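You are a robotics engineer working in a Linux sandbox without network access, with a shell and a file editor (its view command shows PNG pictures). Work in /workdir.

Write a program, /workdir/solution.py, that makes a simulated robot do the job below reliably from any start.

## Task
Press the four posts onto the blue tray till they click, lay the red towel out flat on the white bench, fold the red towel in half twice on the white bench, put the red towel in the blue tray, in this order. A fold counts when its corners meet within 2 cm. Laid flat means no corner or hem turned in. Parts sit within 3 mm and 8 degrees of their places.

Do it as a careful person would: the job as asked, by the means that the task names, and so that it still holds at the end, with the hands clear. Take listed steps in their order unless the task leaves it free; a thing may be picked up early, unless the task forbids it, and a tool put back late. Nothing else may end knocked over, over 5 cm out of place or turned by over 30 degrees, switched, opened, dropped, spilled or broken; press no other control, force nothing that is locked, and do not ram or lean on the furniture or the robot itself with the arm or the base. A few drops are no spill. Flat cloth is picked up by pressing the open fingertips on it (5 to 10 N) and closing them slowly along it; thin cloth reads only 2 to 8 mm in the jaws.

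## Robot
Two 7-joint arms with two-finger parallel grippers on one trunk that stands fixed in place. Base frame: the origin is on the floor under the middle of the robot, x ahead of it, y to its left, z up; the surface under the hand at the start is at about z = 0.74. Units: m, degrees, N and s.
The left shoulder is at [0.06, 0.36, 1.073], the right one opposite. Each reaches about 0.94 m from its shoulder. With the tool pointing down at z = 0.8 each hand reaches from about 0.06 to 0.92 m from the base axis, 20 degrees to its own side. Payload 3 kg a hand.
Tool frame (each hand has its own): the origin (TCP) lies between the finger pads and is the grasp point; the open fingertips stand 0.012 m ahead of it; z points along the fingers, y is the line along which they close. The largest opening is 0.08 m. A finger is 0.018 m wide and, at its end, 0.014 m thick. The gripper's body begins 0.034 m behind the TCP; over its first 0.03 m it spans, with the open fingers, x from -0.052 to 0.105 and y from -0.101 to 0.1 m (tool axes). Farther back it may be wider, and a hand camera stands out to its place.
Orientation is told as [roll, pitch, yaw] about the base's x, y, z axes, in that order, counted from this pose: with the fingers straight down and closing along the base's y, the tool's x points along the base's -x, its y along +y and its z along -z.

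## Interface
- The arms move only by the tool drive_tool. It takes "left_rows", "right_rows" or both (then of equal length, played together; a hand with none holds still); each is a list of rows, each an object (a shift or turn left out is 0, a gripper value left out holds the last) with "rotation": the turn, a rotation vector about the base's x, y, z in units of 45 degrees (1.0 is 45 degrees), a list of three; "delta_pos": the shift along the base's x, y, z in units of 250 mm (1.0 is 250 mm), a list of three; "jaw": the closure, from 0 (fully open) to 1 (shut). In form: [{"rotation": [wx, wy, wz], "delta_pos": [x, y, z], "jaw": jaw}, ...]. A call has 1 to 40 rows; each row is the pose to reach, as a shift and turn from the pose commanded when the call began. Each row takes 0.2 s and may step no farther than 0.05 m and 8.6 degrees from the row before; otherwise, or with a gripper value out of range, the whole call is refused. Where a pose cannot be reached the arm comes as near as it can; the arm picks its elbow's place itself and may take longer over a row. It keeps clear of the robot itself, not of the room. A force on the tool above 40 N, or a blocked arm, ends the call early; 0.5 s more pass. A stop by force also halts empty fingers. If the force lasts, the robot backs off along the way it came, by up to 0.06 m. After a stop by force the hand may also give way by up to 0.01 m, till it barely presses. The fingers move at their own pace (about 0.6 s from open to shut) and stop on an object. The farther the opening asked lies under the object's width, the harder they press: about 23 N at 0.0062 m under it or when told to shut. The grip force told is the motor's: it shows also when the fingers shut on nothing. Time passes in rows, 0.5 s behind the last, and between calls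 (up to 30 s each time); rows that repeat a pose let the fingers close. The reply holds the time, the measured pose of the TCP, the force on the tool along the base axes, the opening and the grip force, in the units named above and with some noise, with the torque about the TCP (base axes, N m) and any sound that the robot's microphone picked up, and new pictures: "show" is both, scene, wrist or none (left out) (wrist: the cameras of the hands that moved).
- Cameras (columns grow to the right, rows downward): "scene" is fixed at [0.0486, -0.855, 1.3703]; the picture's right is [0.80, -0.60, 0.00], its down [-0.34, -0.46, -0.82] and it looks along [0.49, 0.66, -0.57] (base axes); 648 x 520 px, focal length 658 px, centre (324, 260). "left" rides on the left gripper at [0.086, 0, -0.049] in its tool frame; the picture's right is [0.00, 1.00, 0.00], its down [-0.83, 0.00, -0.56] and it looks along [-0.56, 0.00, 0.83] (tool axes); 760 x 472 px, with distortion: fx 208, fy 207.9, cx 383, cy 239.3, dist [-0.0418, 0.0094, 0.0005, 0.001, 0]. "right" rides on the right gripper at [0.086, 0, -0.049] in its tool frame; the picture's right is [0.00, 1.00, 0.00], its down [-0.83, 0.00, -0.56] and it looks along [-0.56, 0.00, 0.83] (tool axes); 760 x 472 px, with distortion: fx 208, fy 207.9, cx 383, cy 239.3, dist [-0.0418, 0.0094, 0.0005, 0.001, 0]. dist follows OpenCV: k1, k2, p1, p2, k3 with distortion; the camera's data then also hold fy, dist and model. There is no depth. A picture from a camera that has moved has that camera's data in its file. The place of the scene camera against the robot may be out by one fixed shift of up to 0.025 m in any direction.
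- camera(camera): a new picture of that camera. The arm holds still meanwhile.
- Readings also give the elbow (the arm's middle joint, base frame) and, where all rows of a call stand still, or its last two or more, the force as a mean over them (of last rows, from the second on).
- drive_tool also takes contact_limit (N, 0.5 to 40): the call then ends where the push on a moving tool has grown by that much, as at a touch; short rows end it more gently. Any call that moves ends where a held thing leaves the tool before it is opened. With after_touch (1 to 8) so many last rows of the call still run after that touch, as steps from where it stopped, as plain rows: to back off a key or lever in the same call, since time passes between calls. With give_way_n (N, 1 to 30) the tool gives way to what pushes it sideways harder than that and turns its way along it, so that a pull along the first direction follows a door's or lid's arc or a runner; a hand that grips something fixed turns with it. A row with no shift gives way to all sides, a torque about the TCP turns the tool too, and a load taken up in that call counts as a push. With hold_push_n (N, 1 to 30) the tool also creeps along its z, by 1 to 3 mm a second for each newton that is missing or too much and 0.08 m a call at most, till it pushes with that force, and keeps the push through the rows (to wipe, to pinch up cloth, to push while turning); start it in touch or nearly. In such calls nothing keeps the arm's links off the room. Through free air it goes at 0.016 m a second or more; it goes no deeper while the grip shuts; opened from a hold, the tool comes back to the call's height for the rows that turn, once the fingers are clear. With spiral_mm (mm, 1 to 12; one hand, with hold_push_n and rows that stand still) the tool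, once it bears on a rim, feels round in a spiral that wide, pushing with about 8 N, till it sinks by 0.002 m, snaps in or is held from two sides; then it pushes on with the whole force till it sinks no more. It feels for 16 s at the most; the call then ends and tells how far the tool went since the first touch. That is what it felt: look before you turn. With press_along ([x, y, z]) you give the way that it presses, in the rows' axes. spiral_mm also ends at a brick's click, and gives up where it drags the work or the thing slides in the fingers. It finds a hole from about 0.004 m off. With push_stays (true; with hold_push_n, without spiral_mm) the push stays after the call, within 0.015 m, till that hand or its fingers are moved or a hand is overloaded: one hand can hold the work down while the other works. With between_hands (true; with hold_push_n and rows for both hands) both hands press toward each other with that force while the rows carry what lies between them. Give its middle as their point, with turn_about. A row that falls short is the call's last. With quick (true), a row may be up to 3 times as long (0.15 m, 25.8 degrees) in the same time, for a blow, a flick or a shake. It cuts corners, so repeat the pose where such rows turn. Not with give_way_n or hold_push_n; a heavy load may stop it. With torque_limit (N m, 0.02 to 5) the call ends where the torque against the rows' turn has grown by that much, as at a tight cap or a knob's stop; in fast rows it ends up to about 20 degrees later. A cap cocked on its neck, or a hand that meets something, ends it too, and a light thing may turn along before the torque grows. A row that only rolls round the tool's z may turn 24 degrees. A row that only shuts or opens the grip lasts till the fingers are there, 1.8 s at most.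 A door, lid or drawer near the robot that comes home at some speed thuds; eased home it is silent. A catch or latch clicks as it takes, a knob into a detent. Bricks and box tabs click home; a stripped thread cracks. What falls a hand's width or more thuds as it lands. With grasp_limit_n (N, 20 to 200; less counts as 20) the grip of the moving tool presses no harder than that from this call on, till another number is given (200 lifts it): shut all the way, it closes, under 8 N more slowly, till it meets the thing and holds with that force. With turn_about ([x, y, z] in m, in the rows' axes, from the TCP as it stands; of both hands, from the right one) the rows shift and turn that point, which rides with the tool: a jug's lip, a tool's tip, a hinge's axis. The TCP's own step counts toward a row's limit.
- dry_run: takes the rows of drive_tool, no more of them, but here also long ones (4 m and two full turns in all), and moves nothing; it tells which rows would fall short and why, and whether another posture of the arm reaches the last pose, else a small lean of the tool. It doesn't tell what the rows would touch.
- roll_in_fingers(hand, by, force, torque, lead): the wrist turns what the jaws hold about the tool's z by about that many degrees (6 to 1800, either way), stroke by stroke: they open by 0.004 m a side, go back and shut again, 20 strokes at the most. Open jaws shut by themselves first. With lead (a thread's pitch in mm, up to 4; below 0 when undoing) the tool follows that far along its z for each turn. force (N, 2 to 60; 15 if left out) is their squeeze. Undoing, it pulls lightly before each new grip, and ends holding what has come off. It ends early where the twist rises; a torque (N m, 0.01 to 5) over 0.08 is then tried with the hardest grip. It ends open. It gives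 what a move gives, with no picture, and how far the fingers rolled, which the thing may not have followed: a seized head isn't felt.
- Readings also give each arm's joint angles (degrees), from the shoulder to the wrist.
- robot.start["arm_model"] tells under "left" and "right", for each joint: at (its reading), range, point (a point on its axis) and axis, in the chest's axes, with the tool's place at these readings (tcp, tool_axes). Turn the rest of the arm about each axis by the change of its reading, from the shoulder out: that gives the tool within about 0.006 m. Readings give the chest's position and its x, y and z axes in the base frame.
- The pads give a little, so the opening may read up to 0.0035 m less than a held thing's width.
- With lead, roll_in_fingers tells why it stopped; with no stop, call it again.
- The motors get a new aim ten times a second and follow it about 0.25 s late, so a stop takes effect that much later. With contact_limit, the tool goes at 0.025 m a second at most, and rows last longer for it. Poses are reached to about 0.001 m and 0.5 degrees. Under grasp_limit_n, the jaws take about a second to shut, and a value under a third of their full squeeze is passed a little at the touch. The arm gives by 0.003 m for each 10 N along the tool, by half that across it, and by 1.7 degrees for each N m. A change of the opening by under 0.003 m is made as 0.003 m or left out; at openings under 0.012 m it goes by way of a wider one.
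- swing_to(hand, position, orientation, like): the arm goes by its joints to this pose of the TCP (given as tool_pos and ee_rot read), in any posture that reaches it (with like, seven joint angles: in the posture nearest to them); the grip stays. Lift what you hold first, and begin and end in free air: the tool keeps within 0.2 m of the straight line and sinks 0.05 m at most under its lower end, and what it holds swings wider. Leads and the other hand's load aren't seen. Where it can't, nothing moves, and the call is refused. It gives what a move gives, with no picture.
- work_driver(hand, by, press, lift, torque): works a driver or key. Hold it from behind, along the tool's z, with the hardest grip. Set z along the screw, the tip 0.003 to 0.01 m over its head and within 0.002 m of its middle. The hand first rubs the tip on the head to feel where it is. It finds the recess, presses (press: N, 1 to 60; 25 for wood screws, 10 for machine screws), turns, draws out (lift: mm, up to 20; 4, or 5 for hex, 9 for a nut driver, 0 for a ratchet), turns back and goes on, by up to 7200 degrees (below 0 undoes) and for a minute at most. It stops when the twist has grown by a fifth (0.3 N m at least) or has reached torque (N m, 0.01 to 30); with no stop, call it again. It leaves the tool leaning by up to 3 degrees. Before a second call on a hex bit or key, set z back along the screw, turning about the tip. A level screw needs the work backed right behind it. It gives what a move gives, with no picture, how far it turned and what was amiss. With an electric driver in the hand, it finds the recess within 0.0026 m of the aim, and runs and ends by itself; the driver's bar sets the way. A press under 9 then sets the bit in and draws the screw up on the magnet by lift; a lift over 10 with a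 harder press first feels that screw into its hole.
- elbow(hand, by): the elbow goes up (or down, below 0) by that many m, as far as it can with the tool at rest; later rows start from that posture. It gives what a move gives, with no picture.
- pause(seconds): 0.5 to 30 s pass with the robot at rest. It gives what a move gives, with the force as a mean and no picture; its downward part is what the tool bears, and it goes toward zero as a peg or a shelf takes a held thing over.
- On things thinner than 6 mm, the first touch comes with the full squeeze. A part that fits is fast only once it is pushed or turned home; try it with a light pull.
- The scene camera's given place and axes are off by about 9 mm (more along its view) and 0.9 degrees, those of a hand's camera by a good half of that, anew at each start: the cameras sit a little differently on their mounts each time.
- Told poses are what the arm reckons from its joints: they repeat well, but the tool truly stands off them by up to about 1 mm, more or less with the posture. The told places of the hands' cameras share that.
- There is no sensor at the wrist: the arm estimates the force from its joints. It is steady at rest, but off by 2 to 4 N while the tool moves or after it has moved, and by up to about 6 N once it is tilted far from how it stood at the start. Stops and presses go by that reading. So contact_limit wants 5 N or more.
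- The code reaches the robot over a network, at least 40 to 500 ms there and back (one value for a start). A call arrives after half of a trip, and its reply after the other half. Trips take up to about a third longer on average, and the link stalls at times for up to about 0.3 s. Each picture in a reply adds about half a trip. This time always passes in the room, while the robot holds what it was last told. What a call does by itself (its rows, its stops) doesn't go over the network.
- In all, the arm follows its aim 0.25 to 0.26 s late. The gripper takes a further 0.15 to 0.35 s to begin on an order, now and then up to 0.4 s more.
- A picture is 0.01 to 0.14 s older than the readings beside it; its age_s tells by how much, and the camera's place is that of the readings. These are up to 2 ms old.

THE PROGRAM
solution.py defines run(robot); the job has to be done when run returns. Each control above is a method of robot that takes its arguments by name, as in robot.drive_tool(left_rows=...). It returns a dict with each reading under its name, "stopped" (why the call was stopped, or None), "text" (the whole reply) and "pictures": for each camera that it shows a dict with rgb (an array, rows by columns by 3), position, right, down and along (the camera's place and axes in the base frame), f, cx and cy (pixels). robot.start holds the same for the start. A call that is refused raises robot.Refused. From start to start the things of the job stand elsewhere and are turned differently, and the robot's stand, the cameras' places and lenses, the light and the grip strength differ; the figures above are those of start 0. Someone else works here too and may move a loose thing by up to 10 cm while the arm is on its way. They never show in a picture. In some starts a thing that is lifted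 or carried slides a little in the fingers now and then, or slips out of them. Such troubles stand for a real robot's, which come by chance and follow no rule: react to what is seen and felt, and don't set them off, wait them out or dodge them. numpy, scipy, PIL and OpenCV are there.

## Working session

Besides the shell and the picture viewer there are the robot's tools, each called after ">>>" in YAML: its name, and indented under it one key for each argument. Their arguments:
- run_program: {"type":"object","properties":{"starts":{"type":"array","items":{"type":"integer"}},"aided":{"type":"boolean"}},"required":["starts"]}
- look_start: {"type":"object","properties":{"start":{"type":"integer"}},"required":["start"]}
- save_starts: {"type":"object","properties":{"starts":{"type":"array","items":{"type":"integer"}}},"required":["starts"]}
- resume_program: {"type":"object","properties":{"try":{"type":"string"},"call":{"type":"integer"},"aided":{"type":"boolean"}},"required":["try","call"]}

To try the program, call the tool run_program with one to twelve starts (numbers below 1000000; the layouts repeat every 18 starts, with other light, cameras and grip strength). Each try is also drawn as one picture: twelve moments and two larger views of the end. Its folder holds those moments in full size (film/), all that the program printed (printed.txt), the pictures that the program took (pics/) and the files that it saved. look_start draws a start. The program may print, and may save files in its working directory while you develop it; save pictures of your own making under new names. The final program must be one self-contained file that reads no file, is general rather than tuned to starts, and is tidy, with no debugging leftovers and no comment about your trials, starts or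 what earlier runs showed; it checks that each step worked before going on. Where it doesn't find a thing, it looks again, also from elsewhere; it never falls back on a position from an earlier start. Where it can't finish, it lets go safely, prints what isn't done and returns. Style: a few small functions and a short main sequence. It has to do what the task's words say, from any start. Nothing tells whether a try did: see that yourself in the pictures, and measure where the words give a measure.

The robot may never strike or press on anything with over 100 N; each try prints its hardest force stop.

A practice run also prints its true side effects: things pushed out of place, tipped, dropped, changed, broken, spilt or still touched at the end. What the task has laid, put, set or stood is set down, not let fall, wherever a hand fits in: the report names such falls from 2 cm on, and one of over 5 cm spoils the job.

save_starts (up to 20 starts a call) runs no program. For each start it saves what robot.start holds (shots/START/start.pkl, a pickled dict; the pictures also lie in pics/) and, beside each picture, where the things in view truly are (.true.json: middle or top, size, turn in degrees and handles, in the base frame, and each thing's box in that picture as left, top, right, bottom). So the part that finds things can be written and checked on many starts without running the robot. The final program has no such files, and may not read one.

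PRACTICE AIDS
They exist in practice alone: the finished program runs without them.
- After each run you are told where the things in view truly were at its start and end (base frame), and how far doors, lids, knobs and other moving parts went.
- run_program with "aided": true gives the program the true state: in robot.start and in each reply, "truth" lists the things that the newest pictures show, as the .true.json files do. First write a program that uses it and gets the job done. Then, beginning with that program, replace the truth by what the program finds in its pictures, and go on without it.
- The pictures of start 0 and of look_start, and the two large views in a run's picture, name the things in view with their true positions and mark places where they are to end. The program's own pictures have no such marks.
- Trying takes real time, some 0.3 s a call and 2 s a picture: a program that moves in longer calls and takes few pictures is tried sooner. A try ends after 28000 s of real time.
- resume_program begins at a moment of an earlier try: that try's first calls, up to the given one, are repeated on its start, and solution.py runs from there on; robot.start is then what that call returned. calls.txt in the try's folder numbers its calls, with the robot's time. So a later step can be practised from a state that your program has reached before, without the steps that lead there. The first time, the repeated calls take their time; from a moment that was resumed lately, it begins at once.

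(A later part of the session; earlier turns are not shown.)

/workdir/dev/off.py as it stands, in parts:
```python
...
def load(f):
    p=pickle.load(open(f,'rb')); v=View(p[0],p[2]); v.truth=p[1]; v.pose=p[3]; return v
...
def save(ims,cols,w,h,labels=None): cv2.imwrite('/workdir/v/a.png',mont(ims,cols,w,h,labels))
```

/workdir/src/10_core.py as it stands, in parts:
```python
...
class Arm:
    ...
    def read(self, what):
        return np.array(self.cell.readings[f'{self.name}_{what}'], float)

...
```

```bash
cd /workdir && cut -c1-260 runs/039_start1/log.txt; ls runs/039_start1
```

```text
   1 TOWEL  [[0.762, 0.512, 0.747], [0.416, 0.498, 0.745], [0.423, -0.009, 0.749], [0.772, 0.007, 0.741]] 0.97 0.752 {}
   1 plan left 60 53 53 53 0.0669 q [3.0, 34.0, 9.0, 70.0, -0.0, 101.0, 11.0]
   3   t 327.0 left [0.6794, 0.2495, 1.0572, -0.1, 24.9] F [-0.2, 0.0, -1.5] w 0.036 0.0 q [3.0, 34.0, 8.0, 70.0, -0.0, 101.0, 11.0]
   5 kept 1 left
   5 TOWEL seen [[0.762, 0.512, 0.747], [0.416, 0.498, 0.745], [0.423, -0.009, 0.749], [0.772, 0.007, 0.741]] 0.97 0.752 {}
   5 RECT [0.3416, 0.4941, 0.3419, 0.5065] 0.993 [0.0033, 0.003, 0.0076, 0.0059]
   5 plan right 60 49 26 26 0.0 q [61.0, 41.0, -2.0, 91.0, -5.0, 46.0, 63.0]
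   5 plan left 60 46 46 46 0.7545 q [-7.0, 47.0, 20.0, 80.0, -16.0, 62.0, -163.0]
   5 HOLD ['right', 'left'] [0.5931, 0.2544, 0.0, -88.0509] [0.6963, 0.1695, 0.0, -15.0] [0.5, 1.1944]
  13   t 332.7 left [0.762, 0.26, 0.8654, -179.1, -6.0] F [1.3, -0.9, -0.1] w 0.036 0.1 q [-17.0, 52.0, 35.0, 79.0, -29.0, 65.0, -157.0]
  16   t 335.2 right [0.4018, 0.2482, 0.866, 1.0, -17.8] F [-0.1, -1.1, 0.0] w 0.0364 0.1 q [70.0, 38.0, -8.0, 98.0, -19.0, 38.0, 77.0]
  18 kept 2 right
  18 AIM right 0 [-0.0052, -0.0001] 0.0006
  20 kept 3 left
  21 AIM left 0 [0.0088, 0.0002] 0.0004
  22   t 337.0 left [0.762, 0.2604, 0.8656, 181.0, -6.0] F [1.7, -1.6, -0.9] w 0.0389 0.1 q [-18.0, 52.0, 35.0, 79.0, -29.0, 65.0, -157.0]
  22   t 337.0 right [0.4013, 0.2481, 0.8658, 0.9, -17.9] F [-1.2, -0.6, -0.5] w 0.0392 0.0 q [70.0, 37.0, -8.0, 99.0, -19.0, 37.0, 77.0]
  26   t 339.0 left [0.7588, 0.2603, 0.7618, 181.0, -6.0] F [1.7, -1.4, 1.3] w 0.0389 0.1 q [-15.0, 61.0, 31.0, 77.0, -32.0, 57.0, -156.0]
  26   t 339.0 right [0.4317, 0.2484, 0.7619, 0.9, -17.9] F [-1.0, 0.1, 0.2] w 0.0392 0.1 q [67.0, 51.0, -8.0, 91.0, -19.0, 30.0, 77.0]
  46   t 344.4 left [0.7591, 0.26, 0.7546, 181.0, -6.0] F [-0.4, -1.9, 6.9] w 0.0022 37.0 q [-14.0, 62.0, 31.0, 77.0, -32.0, 56.0, -156.0]
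  46   t 344.4 right [0.4342, 0.2499, 0.7561, 0.8, -17.9] F [-0.5, -1.6, 7.0] w 0.0022 36.9 q [67.0, 52.0, -8.0, 90.0, -19.0, 30.0, 77.0]
  51   t 345.4 left [0.7573, 0.2606, 0.762, 181.0, -6.2] F [0.9, -0.6, 1.4] w 0.0022 37.3 q [-15.0, 61.0, 31.0, 78.0, -32.0, 57.0, -156.0]
  51   t 345.4 right [0.4338, 0.2484, 0.7636, 1.0, -17.7] F [-1.1, -0.3, 0.2] w 0.0022 37.1 q [67.0, 51.0, -8.0, 91.0, -19.0, 31.0, 77.0]
  51 PINCH ['right', 'left'] [0.0022, 0.0022]
  53 kept 4 right
  55 kept 5 left
  85   t 351.4 left [0.4381, 0.4051, 1.0215, 254.0, -12.7] F [1.0, -0.3, -1.2] w 0.0022 37.1 q [-44.0, -26.0, 32.0, 148.0, 27.0, 64.0, -136.0]
  85   t 351.4 right [0.3556, 0.0942, 1.0218, 74.0, -12.4] F [0.1, 0.6, -0.4] w 0.0022 37.1 q [56.0, -3.0, 0.0, 133.0, 6.0, 38.0, -22.0]
  87 kept 6 scene
  87 TOWEL hung [[0.434, 0.435, 0.783], [0.351, 0.095, 0.766], [0.35, 0.074, 0.765], [0.441, 0.411, 0.773]] 0.08 1.023 {'03': 27, '12': 21}
 117   t 357.0 left [0.7379, 0.3248, 0.7594, 254.3, -12.9] F [-0.7, 0.1, -0.4] w 0.0022 37.3 q [-21.0, 54.0, 26.0, 90.0, -12.0, 44.0, -101.0]
 117   t 357.0 right [0.6551, 0.0139, 0.7601, 73.9, -17.9] F [-1.6, -0.3, 1.4] w 0.0025 37.0 q [28.0, 49.0, 4.0, 97.0, 24.0, 23.0, -65.0]
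 119 kept 7 scene
 119 TOWEL held [[0.531, 0.413, 0.743], [0.421, 0.076, 0.743], [0.427, 0.055, 0.742], [0.572, 0.333, 0.741]] 0.49 0.761 {'03': 90, '12': 22}
 124   t 358.4 left [0.7379, 0.3249, 0.7597, 254.3, -12.9] F [-0.3, 0.3, -1.4] w 0.023 0.1 q [-21.0, 54.0, 26.0, 90.0, -12.0, 44.0, -101.0]
 124   t 358.4 right [0.655, 0.0141, 0.7593, 73.9, -17.8] F [-0.6, -1.0, -0.1] w 0.0223 0.0 q [28.0, 49.0, 4.0, 97.0, 24.0, 23.0, -65.0]
 129   t 360.3 left [0.7447, 0.3494, 0.8699, 254.2, -12.9] F [0.2, 0.2, -1.9] w 0.023 0.1 q [-25.0, 43.0, 29.0, 91.0, -9.0, 54.0, -103.0]
 129   t 360.3 right [0.6453, -0.0199, 0.8693, 73.9, -17.8] F [-0.8, -0.1, -0.1] w 0.0223 0.0 q [26.0, 33.0, 3.0, 107.0, 23.0, 29.0, -64.0]
 129 plan right 15 14 14 14 0.3573 q [1.0, -21.0, 10.0, 141.0, 6.0, 74.0, 7.0]
 132   t 362.8 right [0.4195, -0.2776, 1.0497, -0.1, 14.9] F [-0.7, 0.5, 0.7] w 0.0223 0.1 q [3.0, -21.0, 8.0, 142.0, 6.0, 74.0, 8.0]
 132 plan left 60 52 52 50 0.5502 q [24.0, 37.0, -15.0, 81.0, 13.0, 89.0, 7.0]
 135   t 366.3 left [0.6653, 0.1983, 0.9574, 360.0, 24.9] F [1.5, -1.9, -0.8] w 0.023 0.1 q [24.0, 36.0, -14.0, 81.0, 12.0, 88.0, 8.0]
 137 kept 8 left
 137 TOWEL seen [[0.53, 0.413, 0.744], [0.421, 0.077, 0.743], [0.427, 0.055, 0.742], [0.572, 0.333, 0.741]] 0.5 0.766 {'03': 90, '12': 23}
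 137 RECT [0.2331, 0.3679, 0.242, 0.364] 1.0367 [0.0026, 0.0021, 0.007, 0.0023]
 137 RECT [0.2331, 0.3679, 0.242, 0.364] 1.0367 [0.0026, 0.0021, 0.007, 0.0023]
 137 plan right 90 66 42 42 0.0 q [50.0, 37.0, 1.0, 100.0, 12.0, 29.0, -33.0]
 137 plan left 60 45 44 44 0.3548 q [-3.0, 36.0, 21.0, 101.0, -17.0, 46.0, -168.0]
 138 TOO NEAR (np.float64(-0.074), 14, 31, np.float64(0.0), np.float64(0.4), [-286.0, -15.0], [165.0, 0.0]) (np.float64(-0.017), 14, 31, np.float64(2.2), np.float64(0.6), [-286.0, -30.0], [165.0, -12.0])
 138 HOLD ['right', 'left'] [0.6059, 0.1973, 0.0, -105.2043] [0.6378, 0.1168, 0.0, -30.0] None
 138 plan right 90 66 42 42 0.0 q [50.0, 37.0, 1.0, 100.0, 12.0, 29.0, -33.0]
 138 plan left 60 45 45 45 0.1111 q [-3.0, 36.0, 21.0, 101.0, -17.0, 46.0, -168.0]
 139 TOO NEAR (np.float64(-0.093), 12, 31, np.float64(0.0), np.float64(0.1), [-286.0, -15.0], [165.0, 0.0]) (np.float64(-0.022), 12, 31, np.float64(2.0), np.float64(1.5), [-286.0, -30.0], [165.0, -12.0])
 139 HOLD ['right', 'left'] [0.6059, 0.1973, 0.0, 74.7957] [0.4822, 0.2043, 0.0, 150.0] None
 139 plan right 90 66 42 42 0.0 q [50.0, 37.0, 1.0, 100.0, 12.0, 29.0, -33.0]
 139 plan left 60 45 44 44 0.0205 q [13.0, 34.0, 4.0, 102.0, -3.0, 45.0, -176.0]
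 140 TOO NEAR (np.float64(-0.073), 9, 26, np.float64(0.0), np.float64(0.0), [-286.0, -15.0], [165.0, 0.0]) (np.float64(-0.016), 12, 26, np.float64(2.1), np.float64(0.6), [-286.0, -30.0], [165.0, -12.0])
 140 HOLD ['right', 'left'] [0.6059, 0.1973, 0.0, -105.2043] [0.6113, 0.1017, 0.0, -45.0] None
 140 plan right 90 66 42 42 0.0 q [65.0, 39.0, -16.0, 99.0, 30.0, 32.0, -44.0]
 140 plan left 60 45 45 45 0.0298 q [13.0, 34.0, 4.0, 102.0, -3.0, 45.0, -176.0]
 141 TOO NEAR (np.float64(-0.073), 17, 26, np.float64(0.0), np.float64(0.0), [-286.0, -15.0], [165.0, 0.0]) (np.float64(-0.005), 14, 26, np.float64(2.0), np.float64(1.7), [-286.0, -30.0], [165.0, -12.0])
 141 HOLD ['right', 'left'] [0.6059, 0.1973, 0.0, -105.2043] [0.5962, 0.0902, 0.0, -60.0] None
 141 plan right 90 66 42 42 0.0 q [50.0, 37.0, 1.0, 100.0, 12.0, 29.0, -33.0]
 142 plan left 60 45 44 44 0.3683 q [-3.0, 36.0, 21.0, 101.0, -17.0, 46.0, -168.0]
 143 TOO NEAR (np.float64(-0.073), 12, 31, np.float64(0.0), np.float64(0.4), [-286.0, -15.0], [165.0, 0.0]) (np.float64(-0.012), 11, 31, np.float64(2.3), np.float64(3.8), [-286.0, -30.0], [165.0, -12.0])
 143 HOLD ['right', 'left'] [0.6059, 0.1973, 0.0, -105.2043] [0.675, 0.1192, 0.0, -15.0] None
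 143 plan right 90 66 42 42 0.0 q [50.0, 37.0, 1.0, 100.0, 12.0, 29.0, -33.0]
 143 plan left 60 45 45 45 0.0 q [13.0, 34.0, 4.0, 102.0, -3.0, 45.0, -176.0]
 144 TOO NEAR (np.float64(-0.094), 12, 26, np.float64(0.0), np.float64(0.0), [-286.0, -15.0], [165.0, 0.0]) (np.float64(-0.029), 11, 26, np.float64(2.1), np.float64(1.3), [-286.0, -30.0], [165.0, -12.0])
 144 HOLD ['right', 'left'] [0.6059, 0.1973, 0.0, 74.7957] [0.5237, 0.2458, 0.0, 120.0] None
 144 plan right 90 66 42 42 0.0 q [65.0, 39.0, -16.0, 99.0, 30.0, 32.0, -44.0]
 144 plan left 60 45 44 44 0.2524 q [13.0, 34.0, 4.0, 102.0, -3.0, 45.0, -176.0]
 145 TOO NEAR (np.float64(-0.09), 12, 31, np.float64(0.0), np.float64(0.3), [-286.0, -15.0], [165.0, 0.0]) (np.float64(-0.018), 11, 31, np.float64(2.1), np.float64(1.9), [-286.0, -30.0], [165.0, -12.0])
 145 HOLD ['right', 'left'] [0.6059, 0.1973, 0.0, 74.7957] [0.46, 0.1568, 0.0, 165.0] None
 145 plan right 90 66 42 42 0.0 q [50.0, 37.0, 1.0, 100.0, 12.0, 29.0, -33.0]
 145 plan left 60 45 45 45 0.0 q [13.0, 34.0, 4.0, 102.0, -3.0, 45.0, -176.0]
 146 TOO NEAR (np.float64(-0.098), 12, 26, np.float64(0.0), np.float64(0.0), [-286.0, -15.0], [165.0, 0.0]) (np.float64(-0.032), 11, 26, np.float64(2.1), np.float64(1.4), [-286.0, -30.0], [165.0, -12.0])
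 146 HOLD ['right', 'left'] [0.6059, 0.1973, 0.0, 74.7957] [0.5087, 0.2043, 0.0, 135.0] None
 146 plan right 90 66 42 42 0.0 q [50.0, 37.0, 1.0, 100.0, 12.0, 29.0, -33.0]
 146 plan left 60 45 45 45 0.0 q [13.0, 34.0, 4.0, 102.0, -3.0, 45.0, -176.0]
 147 TOO NEAR (np.float64(-0.091), 10, 26, np.float64(0.0), np.float64(0.0), [-286.0, -15.0], [165.0, 0.0]) (np.float64(-0.016), 11, 26, np.float64(2.2), np.float64(1.3), [-286.0, -30.0], [165.0, -12.0])
 147 HOLD ['right', 'left'] [0.6059, 0.1973, 0.0, 74.7957] [0.5262, 0.253, 0.0, 105.0] None
 147 plan right 90 66 42 42 0.0 q [50.0, 37.0, 1.0, 100.0, 12.0, 29.0, -33.0]
 147 plan left 60 45 45 45 0.0237 q [13.0, 34.0, 4.0, 102.0, -3.0, 45.0, -176.0]
 148 TOO NEAR (np.float64(-0.073), 21, 26, np.float64(0.0), np.float64(0.0), [-286.0, -15.0], [165.0, 0.0]) (np.float64(-0.007), 16, 26, np.float64(1.9), np.float64(1.6), [-286.0, -30.0], [165.0, -12.0])
 148 HOLD ['right', 'left'] [0.6059, 0.1973, 0.0, -105.2043] [0.5638, 0.053, 0.0, -75.0] None
 148 plan right 90 66 44 44 0.0 q [50.0, 37.0, 1.0, 100.0, 12.0, 29.0, -33.0]
 148 plan left 60 45 45 45 0.0 q [13.0, 34.0, 4.0, 102.0, -3.0, 45.0, -176.0]
 149 TOO NEAR (np.float64(-0.096), 9, 26, np.float64(0.0), np.float64(0.0), [-286.0, -15.0], [165.0, 0.0]) (np.float64(-0.016), 10, 26, np.float64(2.5), np.float64(1.4), [-286.0, -30.0], [165.0, -12.0])
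 149 HOLD ['right', 'left'] [0.6059, 0.1973, 0.0, 74.7957] [0.53, 0.1955, 0.0, 90.0] None
 149 plan right 90 66 42 42 0.0 q [50.0, 37.0, 1.0, 100.0, 12.0, 29.0, -33.0]
 149 plan left 60 45 35 35 0.6805 q [-0.0, 36.0, 19.0, 101.0, -15.0, 46.0, -169.0]
 150 TOO NEAR (np.float64(-0.076), 12, 31, np.float64(0.0), np.float64(0.7), [-286.0, -15.0], [165.0, 0.0]) (np.float64(-0.012), 10, 31, np.float64(2.3), np.float64(3.8), [-286.0, -30.0], [165.0, -12.0])
 150 HOLD ['right', 'left'] [0.6059, 0.1973, 0.0, -105.2043] [0.6775, 0.123, 0.0, 0.0] None
 150 plan right 90 66 51 51 0.0 q [50.0, 37.0, 1.0, 100.0, 12.0, 29.0, -33.0]
 150 plan left 60 45 45 45 0.0104 q [13.0, 34.0, 4.0, 102.0, -3.0, 45.0, -176.0]
 151 TOO NEAR (np.float64(-0.077), 16, 26, np.float64(0.0), np.float64(0.0), [-286.0, -15.0], [165.0, 0.0]) (np.float64(-0.01), 16, 26, np.float64(2.8), np.float64(1.5), [-106.0, 30.0], [165.0, -12.0])
 151 HOLD ['right', 'left'] [0.6059, 0.1973, 0.0, -105.2043] [0.53, 0.0205, 0.0, -90.0] None
 151 plan right 90 66 42 42 0.0 q [65.0, 39.0, -16.0, 99.0, 30.0, 32.0, -44.0]
 151 plan left 60 45 42 42 0.7998 q [-3.0, 36.0, 21.0, 101.0, -17.0, 46.0, -168.0]
 152 TOO NEAR (np.float64(-0.082), 12, 31, np.float64(0.0), np.float64(0.8), [-286.0, -15.0], [165.0, 0.0]) (np.float64(-0.011), 11, 31, np.float64(2.1), np.float64(3.7), [-286.0, -30.0], [165.0, -12.0])
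 152 HOLD ['right', 'left'] [0.6059, 0.1973, 0.0, 74.7957] [0.4425, 0.123, 0.0, 180.0] None
 152 plan right 90 66 42 42 0.0 q [50.0, 37.0, 1.0, 100.0, 12.0, 29.0, -33.0]
 153 plan left 60 45 25 25 1.1467 q [28.0, 35.0, -13.0, 102.0, 10.0, 45.0, -184.0]
 153 TOO NEAR (np.float64(-0.108), 9, 31, np.float64(0.0), np.float64(1.1), [-286.0, -15.0], [165.0, 0.0]) (np.float64(-0.012), 10, 31, np.float64(2.4), np.float64(3.5), [-286.0, -30.0], [165.0, -12.0])
 153 HOLD ['right', 'left'] [0.6059, 0.1973, 0.0, -105.2043] [0.66, 0.1568, 0.0, 15.0] None
 153 plan right 60 48 10 10 0.8756 q [54.0, 57.0, -13.0, 66.0, -11.0, 48.0, -111.0]
 153 plan left 90 61 48 48 0.5184 q [-6.0, 10.0, 22.0, 142.0, -8.0, 29.0, -83.0]
 154 TOO NEAR (np.float64(-0.085), 0, 31, np.float64(0.9), np.float64(0.5), [165.0, 22.0], [-106.0, 0.0]) (np.float64(-0.062), 1, 31, np.float64(1.0), np.float64(2.9), [165.0, 22.0], [-106.0, -15.0])
 154 HOLD ['right', 'left'] [0.6059, 0.1973, 0.0, 74.7957] [0.675, 0.1192, 0.0, -15.0] None
 154 Traceback (most recent call last):
  File "solution.py", line 1270, in run
    try: experiment(robot)
         ~~~~~~~~~~^^^^^^^
  File "solution.py", line 1280, in experiment
    towel, facing = fold_towel(cell, towel, HALF, facing + 180)
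    ^^^^^^^^^^^^^
TypeError: cannot unpack non-iterable NoneType object

calls.txt
film
film.png
log.txt
p001_left.pkl
p002_right.pkl
p003_left.pkl
p004_right.pkl
p005_left.pkl
p006_scene.pkl
p007_scene.pkl
p008_left.pkl
pics
printed.txt
solution.py
```

View /workdir/runs/039_start1/film.png

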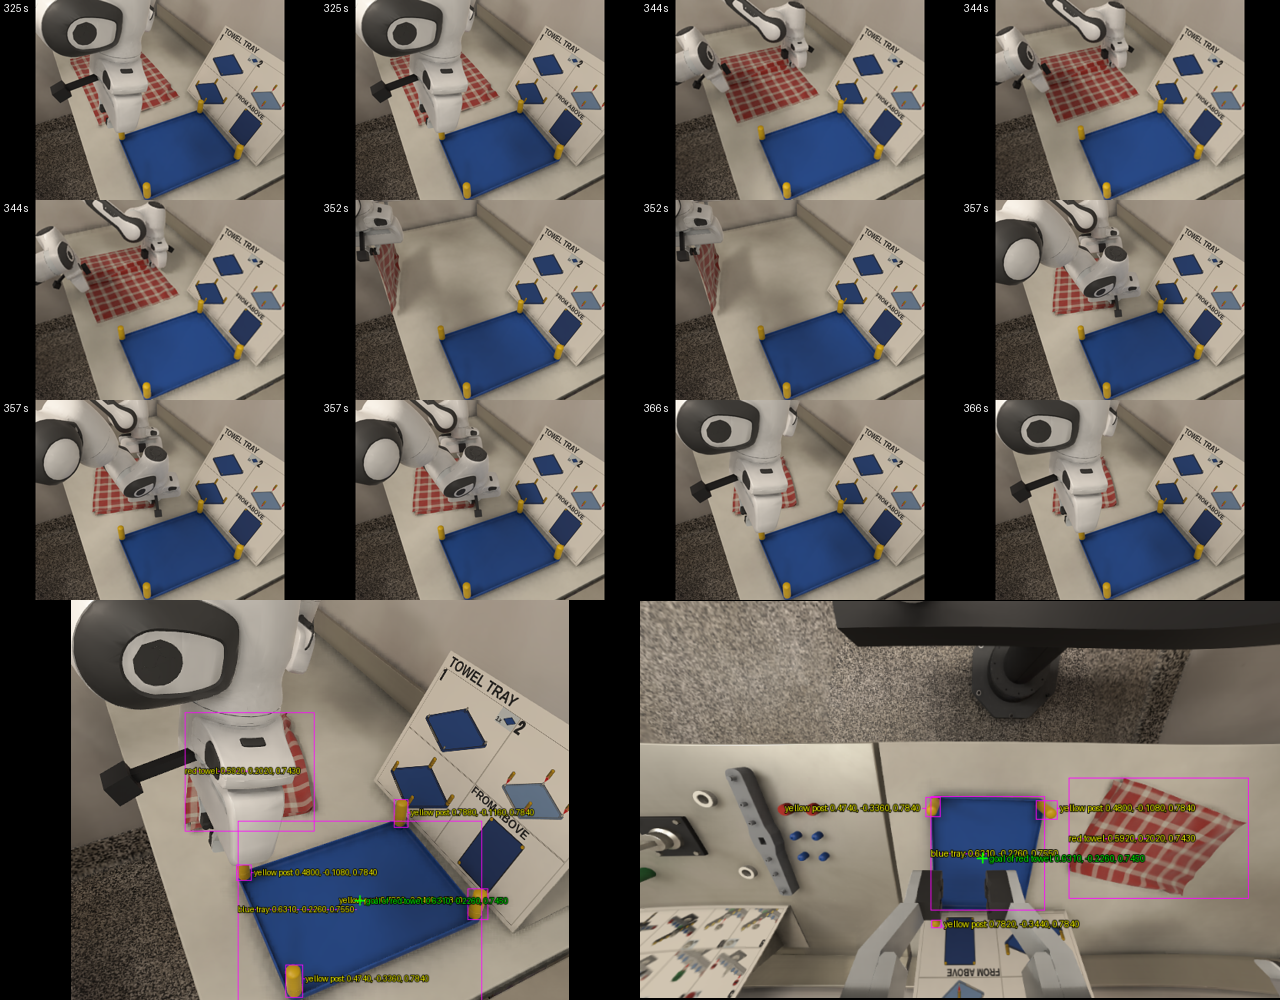

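```bash
cd /workdir && grep -E 'TOWEL|PINCH|HOLD' runs/037_start1/log.txt | cut -c1-230; echo; grep -E 'TOWEL|PINCH' runs/038_start1/log.txt | cut -c1-230; sed -n '/^def fold/,$p' dev/z60.py; grep -n "^def \|PINCH =\|SCOOP =" dev/z50.py; ls runs/037_start1
```

```text
   1 TOWEL  [[0.762, 0.512, 0.747], [0.416, 0.498, 0.745], [0.423, -0.009, 0.749], [0.772, 0.007, 0.741]] 0.97 0.752 {}
   4 TOWEL seen [[0.762, 0.512, 0.747], [0.416, 0.498, 0.745], [0.423, -0.009, 0.749], [0.772, 0.007, 0.741]] 0.97 0.752 {}
   5 HOLD ['right', 'left'] [0.5976, 0.0185, 0.0, 270.9146] [0.4685, 0.2265, 0.0, 165.0] [0.5338, 1.8215]
  37 PINCH ['right', 'left'] [0.0018, 0.0025]
  60 TOWEL hung [[0.4, 0.057, 0.795], [0.457, 0.399, 0.782], [0.41, 0.421, 1.263], [0.33, 0.09, 1.257]] 0.12 1.269 {}
  86 TOWEL below [[0.431, 0.044, 0.741], [0.496, 0.391, 0.741], [0.596, 0.371, 0.862], [0.511, 0.041, 0.856]] 0.51 0.867 {}
 132 TOWEL seen [[0.428, 0.045, 0.741], [0.493, 0.389, 0.741], [0.486, 0.382, 0.757], [0.43, 0.043, 0.742]] 0.49 0.762 {'03': 3, '12': 19}
 133 HOLD ['right', 'left'] [0.5538, 0.036, 0.0, 257.1296] [0.4792, 0.138, 0.0, 180.0] [1.0446, 1.0555]
 204 PINCH ['right', 'left'] [0.0036, 0.0047]
 224 TOWEL hung [[0.375, 0.249, 1.086], [0.4, 0.247, 0.782], [0.415, 0.258, 0.786], [0.379, 0.249, 1.108]] 0.07 1.12 {'03': 22, '12': 19}
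 250 TOWEL below [[0.568, 0.248, 0.842], [0.459, 0.249, 0.744], [0.483, 0.264, 0.741], [0.572, 0.249, 0.865]] 0.27 0.876 {'03': 23, '12': 28}
 311 TOWEL seen [[0.472, 0.251, 0.743], [0.469, 0.27, 0.745], [0.496, 0.282, 0.741], [0.467, 0.239, 0.757]] 0.27 0.777 {'01': 19, '02': 39, '03': 19, '12': 30, '13': 33, '23': 54}

 196 TOWEL  [[0.428, 0.045, 0.741], [0.493, 0.389, 0.741], [0.486, 0.382, 0.757], [0.43, 0.043, 0.742]] 0.49 0.762 {'03': 3, '12': 19}
 207 TOWEL  [[0.428, 0.045, 0.741], [0.493, 0.389, 0.741], [0.486, 0.382, 0.757], [0.43, 0.043, 0.742]] 0.49 0.762 {'03': 3, '12': 19}
 306 TOWEL  [[0.431, 0.051, 0.745], [0.498, 0.373, 0.743], [0.497, 0.373, 0.753], [0.443, 0.053, 0.741]] 0.39 0.774 {'03': 13, '12': 10}
 330 TOWEL  [[0.488, 0.032, 0.863], [0.554, 0.357, 0.863], [0.553, 0.358, 0.872], [0.5, 0.035, 0.859]] 0.28 0.89 {'03': 13, '12': 9}
 355 TOWEL  [[0.431, 0.049, 0.752], [0.497, 0.374, 0.751], [0.496, 0.374, 0.76], [0.444, 0.052, 0.747]] 0.39 0.783 {'03': 14, '12': 9}
 375 TOWEL  [[0.42, 0.059, 0.741], [0.489, 0.371, 0.747], [0.479, 0.365, 0.757], [0.447, 0.043, 0.743]] 0.42 0.782 {'03': 31, '12': 15}
 387 TOWEL  [[0.415, 0.054, 0.741], [0.472, 0.377, 0.741], [0.473, 0.379, 0.758], [0.441, 0.041, 0.744]] 0.44 0.773 {'03': 29, '12': 17}
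 389 TOWEL  [[0.415, 0.054, 0.741], [0.472, 0.377, 0.741], [0.473, 0.379, 0.758], [0.441, 0.041, 0.744]] 0.44 0.773 {'03': 29, '12': 17}
 397 TOWEL  [[0.415, 0.054, 0.741], [0.472, 0.377, 0.741], [0.473, 0.379, 0.758], [0.441, 0.041, 0.744]] 0.44 0.773 {'03': 29, '12': 17}
 437 TOWEL  [[0.425, 0.04, 0.743], [0.478, 0.371, 0.75], [0.472, 0.359, 0.77], [0.436, 0.049, 0.748]] 0.4 0.776 {'03': 15, '12': 24}
 469 TOWEL  [[0.482, 0.022, 0.862], [0.533, 0.356, 0.87], [0.528, 0.344, 0.89], [0.494, 0.031, 0.868]] 0.26 0.896 {'03': 16, '12': 24}
 497 TOWEL  [[0.425, 0.037, 0.749], [0.476, 0.372, 0.758], [0.47, 0.36, 0.778], [0.437, 0.047, 0.755]] 0.37 0.784 {'03': 17, '12': 24}
 516 TOWEL  [[0.414, 0.04, 0.741], [0.475, 0.369, 0.741], [0.461, 0.362, 0.756], [0.427, 0.037, 0.751]] 0.39 0.779 {'03': 17, '12': 22}
 532 TOWEL  [[0.407, 0.038, 0.741], [0.457, 0.372, 0.741], [0.447, 0.374, 0.751], [0.423, 0.034, 0.746]] 0.43 0.778 {'03': 17, '12': 14}
def fold_towel(cell, towel, size, pinch):
    """Fold the towel across its length: hang it by a short side, lay its lower half and bring that side over."""
    folded = np.array([size[1] / 2, size[0]])
    steps = doubling(size[1] - .7 * pinch.inset)
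    for _ in range(3):
        corners = towel.as_rectangle(size, .035)
        hold = corners and best_hold([option for pair in (corners[:2], corners[2:])
                                      for option in two_handed(cell, towel, pair, pinch, folded, steps)], steps, CAMERA_OUT, 12)
        if not hold:
            return None
        if hold.take():
            held = hold.follow(hold.poses(hold.stations[:6]), .22)
            scene(cell, 'hung')  # DEV
            held &= hold.follow(hold.poses(hold.stations[6:-1]), .14)
            held &= meet_corners(hold)
            hold.let_go(hold.grips)
            towel = look_at_towel(cell, hold.stations[-1, :2] - .45 * folded[0] * heading(hold.stations[-1, 3]), .3)
            return towel if held and towel.as_rectangle(folded, .035) else None
        towel = look_at_towel(cell, towel.middle)
    return None


15:def leaning(arm, spot, height, yaw):
23:def above(pose):
31:def trailing(length):
36:def doubling(length):
42:def course(start, end, steps):
48:def carried(arm, grip, start, stations):
55:def plan_together(choices, opening):
calls.txt
film
film.png
log.txt
p001_left.pkl
p002_right.pkl
p003_left.pkl
p004_scene.pkl
p005_right.pkl
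p006_left.pkl
p007_left.pkl
p008_right.pkl
p009_left.pkl
p010_scene.pkl
p011_right.pkl
p012_left.pkl
p013_left.pkl
pics
printed.txt
solution.py
```

```bash
cd /workdir && cat dev/grid.py dev/x5.py; cat > /tmp/s.py <<'E'
exec(open('/workdir/dev/off.py').read())
fs=['runs/039_start1/p005_left.pkl','runs/039_start1/p008_left.pkl','runs/037_start1/p013_left.pkl','runs/037_start1/p010_scene.pkl']
ims=[np.ascontiguousarray(pickle.load(open(f,'rb'))[0]['rgb'][...,::-1]) for f in fs]
ims[1]=ims[1][100:350,200:600]; ims[2]=ims[2][100:350,200:600]
save(ims,2,800,500,fs)
E
python3 /tmp/s.py
```

```text
exec(open('/workdir/dev/off.py').read())
fs=sorted(glob.glob(sys.argv[1])); skip=eval(sys.argv[3]) if len(sys.argv)>3 else None
if skip: fs=[f for k,f in enumerate(fs) if skip(k)]
ims=[cv2.cvtColor(pickle.load(open(f,'rb'))[0]['rgb'],cv2.COLOR_RGB2BGR)[170:440,240:530] for f in fs]
save(ims,int(sys.argv[2]),310,290,[f[-14:] for f in fs])
def stacks(cell):
    c = towel_truth(cell); return {cell.right: c[[0, 3]], cell.left: c[[1, 2]]}
def report(cell, tag, outs, pic=True):
    if pic:
        for arm in outs: arm.look()
    S = stacks(cell)
    for arm, out in outs.items():
        rel = np.c_[(S[arm][:, :2] - arm.pose[:2]) @ spin(out), S[arm][:, 2] - BENCH]
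        log('REL', tag, arm.name, (1000 * rel).round(), 'h', round(1000 * (arm.pose[2] - BENCH)), 'w', arm.read('grip_width'))
def jaws(cell, arms, openings, **o):
    cell.call('drive_tool', **{f'{a.name}_rows': [{'jaw': float(1 - w / MAX_OPENING)} for w in openings] for a in arms}, **o)
def cycle(cell, outs, inset, opening, rel_h, rel_w, press, skew=0):
    cell.left.look(); S = stacks(cell); grips = {}
    for arm, out in outs.items():
        tip = S[arm][:, :2].mean(0); grips[arm] = np.array([*(tip - inset * heading(out)), PINCH_Z, arm.pose[3] + wrap(out + 180 - arm.pose[3]), 0])
    cell.drive({a: [raised(g, .05), raised(g, .006)] for a, g in grips.items()}, opening=opening, speed=.1); report(cell, 'before', outs)
    jaws(cell, grips, [opening] * 3 + [*np.linspace(opening, 0, 8), 0], hold_push_n=6); report(cell, 'closed', outs)
    cell.drive({a: [raised(g, .03), raised(g, .12) - [*(.06 * heading(165)), 0, 0, 0]] for a, g in grips.items()}, speed=.1); report(cell, 'lifted', outs)
    cell.drive({a: [raised(g, .035) - [*(.025 * heading(165)), 0, 0, 0], raised(g, rel_h)] for a, g in grips.items()}, speed=.1); report(cell, 'down', outs)
    if press: jaws(cell, grips, [0] * 3 + [*np.linspace(.012, rel_w, 4)], hold_push_n=press)
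    else: cell.drive({a: [raised(g, rel_h)] for a, g in grips.items()}, opening=rel_w)
    report(cell, 'opened', outs)
    cell.drive({a: [raised(g, .06)] for a, g in grips.items()}, speed=.1); report(cell, 'away', outs)
def experiment(robot):
    cell = setup(robot); outs = {cell.right: 213., cell.left: 123.}
    for arm in outs: arm.yaw = arm.pose[3]
    for v in pop(): log('CYCLE', v); cycle(cell, outs, *v)
```

View /workdir/v/a.png

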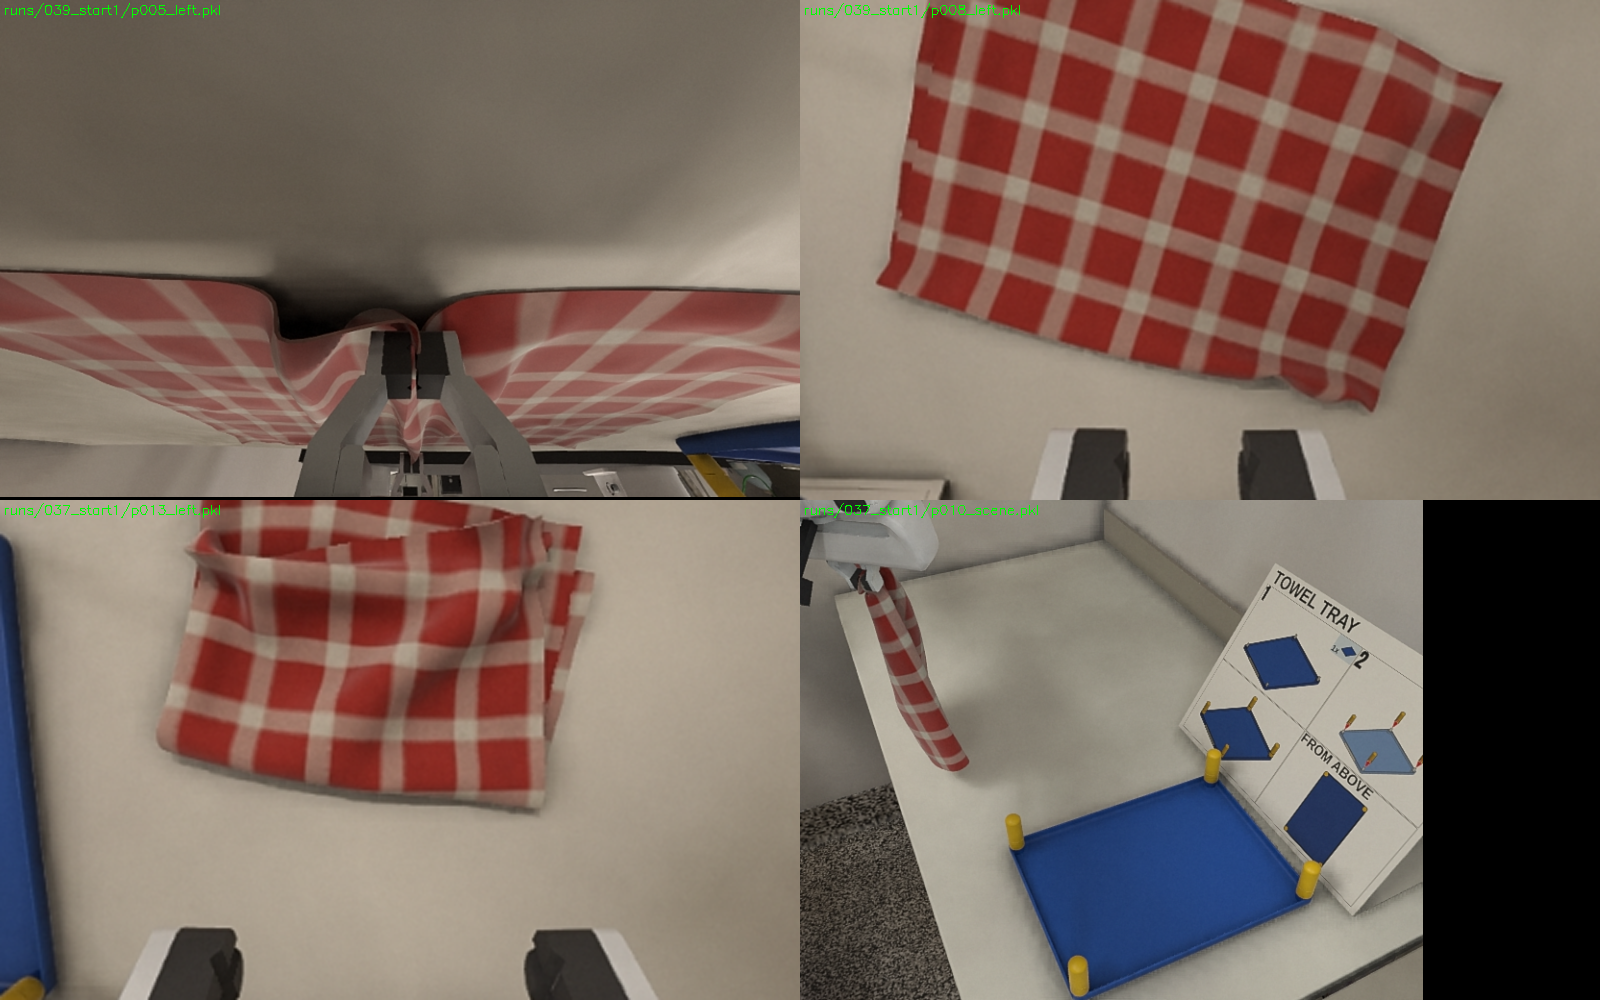

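```bash
cd /workdir && cat dev/x_fold.py | head -70; for r in runs/01[2-9]_* runs/02*_* runs/03[0-6]_*; do echo "$r $(grep -h VARIANT $r/log.txt | cut -c1-120) :: $(grep TOWEL $r/log.txt | tail -1 | cut -c1-200)"; done
```

```text
def corner_grip(c, k, mid=None):
    out = -unit(unit(c[(k + 1) % 4, :2] - c[k, :2]) + unit(c[k - 1, :2] - c[k, :2])) if mid is None else unit(c[k, :2] - mid)
    return c[k, :2] - .02 * out, bearing(out)
def relay(cell, c, pairs, zone):
    for i, j in pairs:
        plans, way = plan_hang(cell, [corner_grip(c, i), corner_grip(c, j)], cell.mid, zone)
        log('pair', i, j, way, plans and [p[0] for p in plans.values()])
        if plans: break
    cell.left.park(); cell.right.park()
    hang_and_lay(cell, plans, way, zone); let_go(cell, plans)
    return top(cell, zone + TOWEL / 2, 'laid')
def order(c):
    """near right, far right, far left, near left"""
    k = np.argsort(c[:, 1]); r = sorted(k[:2], key=lambda i: c[i, 0]); l = sorted(k[2:], key=lambda i: -c[i, 0])
    return c[[*r, *l], :2]
def arc(a, b, height, z1):
    ts = np.linspace(0, np.pi, 9)[1:]
    return [a + (b - a) * (1 - np.cos(t)) / 2 + [0, 0, height * np.sin(t), 0, 0] for t in ts]
def pinch_corners(cell, poses, outs, ks, inset, opening, skews=(20, -20, 0, 35)):
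    todo = dict(poses)
    for n, skew in enumerate(skews):
        c = scene(cell) if n else None; grips = {}
        for arm, p in todo.items():
            tip = p[:2] + inset * heading(outs[arm])
            if n: tip = min(c[:, :2], key=lambda q: np.linalg.norm(q - tip))
            s = skew * arm.side
            grips[arm] = leaning(arm, tip - inset * heading(outs[arm] + s), p[2], p[3] + s)
        pinch(cell, grips, opening); log('PINCH', skew, [a.read('grip_width') for a in grips])
        todo = {a: p for a, p in todo.items() if not holds_cloth(a)}
        if not todo: return True
        cell.drive({a: [raised(a.pose, .035)] for a in todo}, opening=opening)
def fold_one(cell, c, height=.125, z1=.008, opening=.04, over=0, push=3, inset=.021, end=135, spread=0, skews=(20, -20, 0, 35), speed=.12):
    q = order(c); choices = {}; outs = {}
    for arm, far, near, other in ((cell.right, q[1], q[0], q[2]), (cell.left, q[2], q[3], q[1])):
        u, v = unit(near - far), unit(other - far); out = outs[arm] = bearing(-u - v); turn = arm.side * (end - 45)
        ways = []
        for flip in (0, 180):
            a = leaning(arm, far - inset * heading(out), PINCH_Z, out + flip)
            b = leaning(arm, near - inset * heading(out + turn) + over * u - spread * v, PINCH_Z + z1, out + flip + turn)
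            ways.append([above(arm, a), a, *arc(a, b, height, z1), above(arm, b)])
        choices[arm] = ways, 0
    plans = plan_together(choices)
    cell.left.park(); cell.right.park(); hover(plans)
    ok = pinch_corners(cell, {a: p[2][1] for a, p in plans.items()}, outs, None, inset, opening, skews)
    log('FOLD1', ok, [p[2][-2] for p in plans.values()])
    cell.drive({a: arc(a.pose, p[2][-2], height, z1) for a, p in plans.items()}, speed=speed); gaps(scene(cell, 'fold 1 held'))
    let_go(cell, plans, push=push)
    c = top(cell, q.mean(0) - [.08, 0], 'fold 1', .27); gaps(c)
    return c, q
def gaps(c):
    d = lambda i, j: round(float(np.linalg.norm((c[i] - c[j])[:2])) * 1000)
    log('GAPS', {f'{i}{j}': d(i, j) for i, j in itertools.combinations(range(4), 2) if d(i, j) < 120}, 'z', c[:, 2])
def fold_two(cell, c, kind='B', tilts=(15, 50), opening=.05, inset=.012, height=.17, z1=.012, across=.08, push=7):
    q = order(c); left, right = q[2:].mean(0), q[:2].mean(0); u = unit(right - left); v = spin(90) @ u
    arm = cell.left; ways, extra = [], []
    for flip, ease in itertools.product((0, 180), (1, .66, .33, 0)):
        yaw = bearing(-u if kind == 'B' else v) + flip; s = np.cos(np.radians(flip)) * ease * (kind == 'B')
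        a = np.array([*(left + inset * u + across * v), PINCH_Z + .001, yaw, tilts[0] * s]); b = np.array([*(right - inset * u + across * v), PINCH_Z + z1, yaw, -tilts[1] * s])
        ways.append([above(arm, a), a, *arc(a, b, height, z1), above(arm, b)]); extra.append(3 * (1 - ease))
    plans = plan_together({arm: (ways, extra)}); hover(plans); way = plans[arm][2]
    ok = pinch(cell, {arm: way[1]}, opening, push)
    log('FOLD2', kind, ok, way[1], way[-2])
    arm.move(way[2:-1], speed=.12); scene(cell, 'fold 2 held')
    let_go(cell, plans)
    c = top(cell, right - .12 * u + .08 * v, 'fold 2', .25); gaps(c)
    return c, right, u, v
def carry(cell, c, u, v, opening=.06, inset=.02, across=.06, push=7):
    arm = cell.right; spot = c[:, :2].mean(0) - inset * u + across * v; ways = []
    for flip, end in itertools.product((0, 180), (90, -90)):
        a = leaning(arm, spot, PINCH_Z + .004, bearing(u) + flip); d = heading(cell.tray[2] + end); yaw = a[3] + wrap(bearing(d) - bearing(u))
runs/012_start1  118 VARIANT dict(kind='C', rim=.01) ::  245 TOWEL fold 1 [[0.47, 0.495, 0.751], [0.431, 0.498, 0.741], [0.436, -0.014, 0.745], [0.474, -0.01, 0.744]] 0.43 0.766
runs/013_start1    1 VARIANT dict(kind='A', opening=.036) ::  111 TOWEL fold 1 [[0.42, 0.499, 0.753], [0.419, 0.503, 0.745], [0.47, -0.007, 0.744], [0.783, 0.159, 0.741]] 0.65 0.778
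runs/014_start1    1 VARIANT dict(kind='B', rim=.01) ::   96 TOWEL fold 1 [[0.453, 0.484, 0.753], [0.411, 0.501, 0.742], [0.423, -0.007, 0.742], [0.451, -0.006, 0.744]] 0.45 0.76
runs/015_start1    1 VARIANT dict(kind='A', inset=.02, opening=.036) ::  148 TOWEL fold 1 [[0.415, 0.496, 0.754], [0.42, 0.507, 0.743], [0.478, -0.002, 0.744], [0.788, 0.165, 0.741]] 0.63 0.782
runs/016_start1    1 VARIANT dict(kind='A', inset=.018, opening=.028, turn=.55, over=.008) ::  101 TOWEL fold 1 [[0.418, 0.503, 0.755], [0.418, 0.501, 0.744], [0.466, -0.007, 0.744], [0.781, 0.155, 0.741]] 0.64 0.776
runs/017_start1    1 VARIANT dict(kind='A', inset=.02, opening=.036, turn=1.3, height=.15, spread=.003) ::   94 TOWEL fold 1 [[0.415, 0.499, 0.754], [0.42, 0.504, 0.744], [0.484, -0.002, 0.744], [0.788, 0.18, 0.741]] 0.65 0.775
runs/018_start1    4 VARIANT [(3,.028,0,.036,7),(3,.038,0,.044,7),(3,.02,0,.04,7),(3,.035,90,.036,7)] ::  226 TOWEL  [[0.773, 0.5, 0.747], [0.423, 0.48, 0.745], [0.454, -0.031, 0.746], [0.8, -0.009, 0.741]] 0.98 0.751
runs/019_start1    1 VARIANT [(3,0),(2,1)],[(.02,0,.04,7),(.014,0,.036,7),(.022,20,.04,7),(.024,-35,.04,7),(.02,0,.055,7)] ::  452 TOWEL  [[0.68, 0.509, 0.747], [0.344, 0.477, 0.751], [0.375, -0.018, 0.758], [0.707, -0.001, 0.741]] 0.94 0.759
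runs/020_start1    1 VARIANT [(3,0),(2,1)],[(.024,35,.04,7),(.022,-20,.04,7),(.028,0,.06,7),(.028,0,.036,4),(.014,0,.036,7)] ::  509 TOWEL  [[0.685, 0.504, 0.752], [0.34, 0.458, 0.744], [0.412, -0.026, 0.741], [0.709, -0.002, 0.741]] 0.89 0.775
runs/021_start1    1 VARIANT [(3,0),(2,1)],[(.014,0,.036,7),(.028,0,.036,10),(.01,0,.03,7),(.02,0,.04,10),(.02,0,.04,4)] ::  378 TOWEL  [[0.672, 0.513, 0.748], [0.355, 0.436, 0.741], [0.405, -0.04, 0.752], [0.738, 0.01, 0.741]] 0.92 0.764
runs/022_start1    1 VARIANT dict() ::   83 TOWEL fold 1 [[0.43, 0.502, 0.749], [0.425, 0.509, 0.743], [0.418, 0.002, 0.744], [0.451, 0.0, 0.754]] 0.45 0.765
runs/023_start1    1 VARIANT dict(end=110, push=None, z1=.006, skews=(35,20,0)) ::  106 TOWEL fold 1 [[0.425, 0.488, 0.76], [0.427, 0.505, 0.743], [0.42, -0.008, 0.745], [0.422, -0.004, 0.767]] 0.47 0.767
runs/024_start1    1 VARIANT dict(end=160, height=.15, skews=(-20,20,0)) ::  140 TOWEL fold 1 [[0.435, 0.503, 0.745], [0.41, 0.499, 0.743], [0.424, -0.001, 0.746], [0.456, 0.008, 0.745]] 0.43 0.77
runs/025_start1    1 VARIANT mid_fold, dict() ::   77 TOWEL fold 1 [[0.633, 0.509, 0.748], [0.626, 0.508, 0.741], [0.628, -0.008, 0.741], [0.632, 0.011, 0.743]] 0.5 0.76
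runs/026_start1    1 VARIANT z_fold, dict() ::   81 TOWEL fold 1 [[0.43, 0.478, 0.741], [0.424, 0.474, 0.748], [0.492, -0.019, 0.757], [0.49, -0.023, 0.746]] 0.5 0.765
runs/027_start1    1 VARIANT mid_fold, dict(way=1, opening=.05, shift=.006) ::  115 TOWEL fold 1 [[0.577, 0.498, 0.741], [0.493, 0.503, 0.743], [0.494, -0.013, 0.743], [0.515, 0.001, 0.742]] 0.54 0.758
runs/028_start1   93 VARIANT mid_two, dict(hands=1) ::  187 TOWEL fold 2 [[0.565, 0.253, 0.752], [0.537, 0.245, 0.742], [0.471, 0.209, 0.742], [0.538, 0.209, 0.744]] 0.27 0.786
runs/029_start1    1 VARIANT mid_two, dict(hands=2) ::    1 TOWEL  [[0.633, 0.509, 0.748], [0.626, 0.508, 0.741], [0.628, -0.008, 0.741], [0.632, 0.011, 0.743]] 0.5 0.76
runs/030_start1    1 VARIANT layers, dict(tests=[('B',.014,.087,.04,7),('B',.014,.087,.07,7)]) ::   79 TOWEL lifted [[0.547, 0.506, 0.828], [0.621, 0.509, 0.741], [0.627, -0.006, 0.741], [0.534, 0.006, 0.826]] 0.31 0.913
runs/031_start1    1 VARIANT layers, dict(tests=[('B',.014,.087,.045,15),('B',.014,.087,.045,3)]) ::   89 TOWEL lifted [[0.636, 0.476, 0.748], [0.628, 0.476, 0.741], [0.639, -0.021, 0.741], [0.533, -0.001, 0.813]] 0.45 0.9
runs/032_start1    1 VARIANT layers, dict(tests=[('C',.022,.087,.06,7),('C',.012,.087,.04,7)]) ::   45 TOWEL lifted [[0.635, 0.413, 0.749], [0.63, 0.416, 0.741], [0.592, -0.035, 0.884], [0.594, -0.028, 0.887]] 0.4 0.925
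runs/033_start1    1 VARIANT layers, dict(tests=[('A',.022,.022,.07,7),('A',.015,.015,.05,7)]) ::  113 TOWEL lifted [[0.631, 0.498, 0.894], [0.736, 0.424, 0.741], [0.623, -0.006, 0.918], [0.609, 0.012, 0.924]] 0.38 0.924
runs/034_start1  ::   36 TOWEL seen [[0.762, 0.512, 0.747], [0.416, 0.498, 0.745], [0.423, -0.009, 0.749], [0.772, 0.007, 0.741]] 0.97 0.752 {}
runs/035_start1  ::   74 TOWEL seen [[0.762, 0.512, 0.747], [0.416, 0.498, 0.745], [0.423, -0.009, 0.749], [0.772, 0.007, 0.741]] 0.97 0.752 {}
runs/036_start1  ::   37 TOWEL seen [[0.762, 0.512, 0.747], [0.416, 0.498, 0.745], [0.423, -0.009, 0.749], [0.772, 0.007, 0.741]] 0.97 0.752 {}
```

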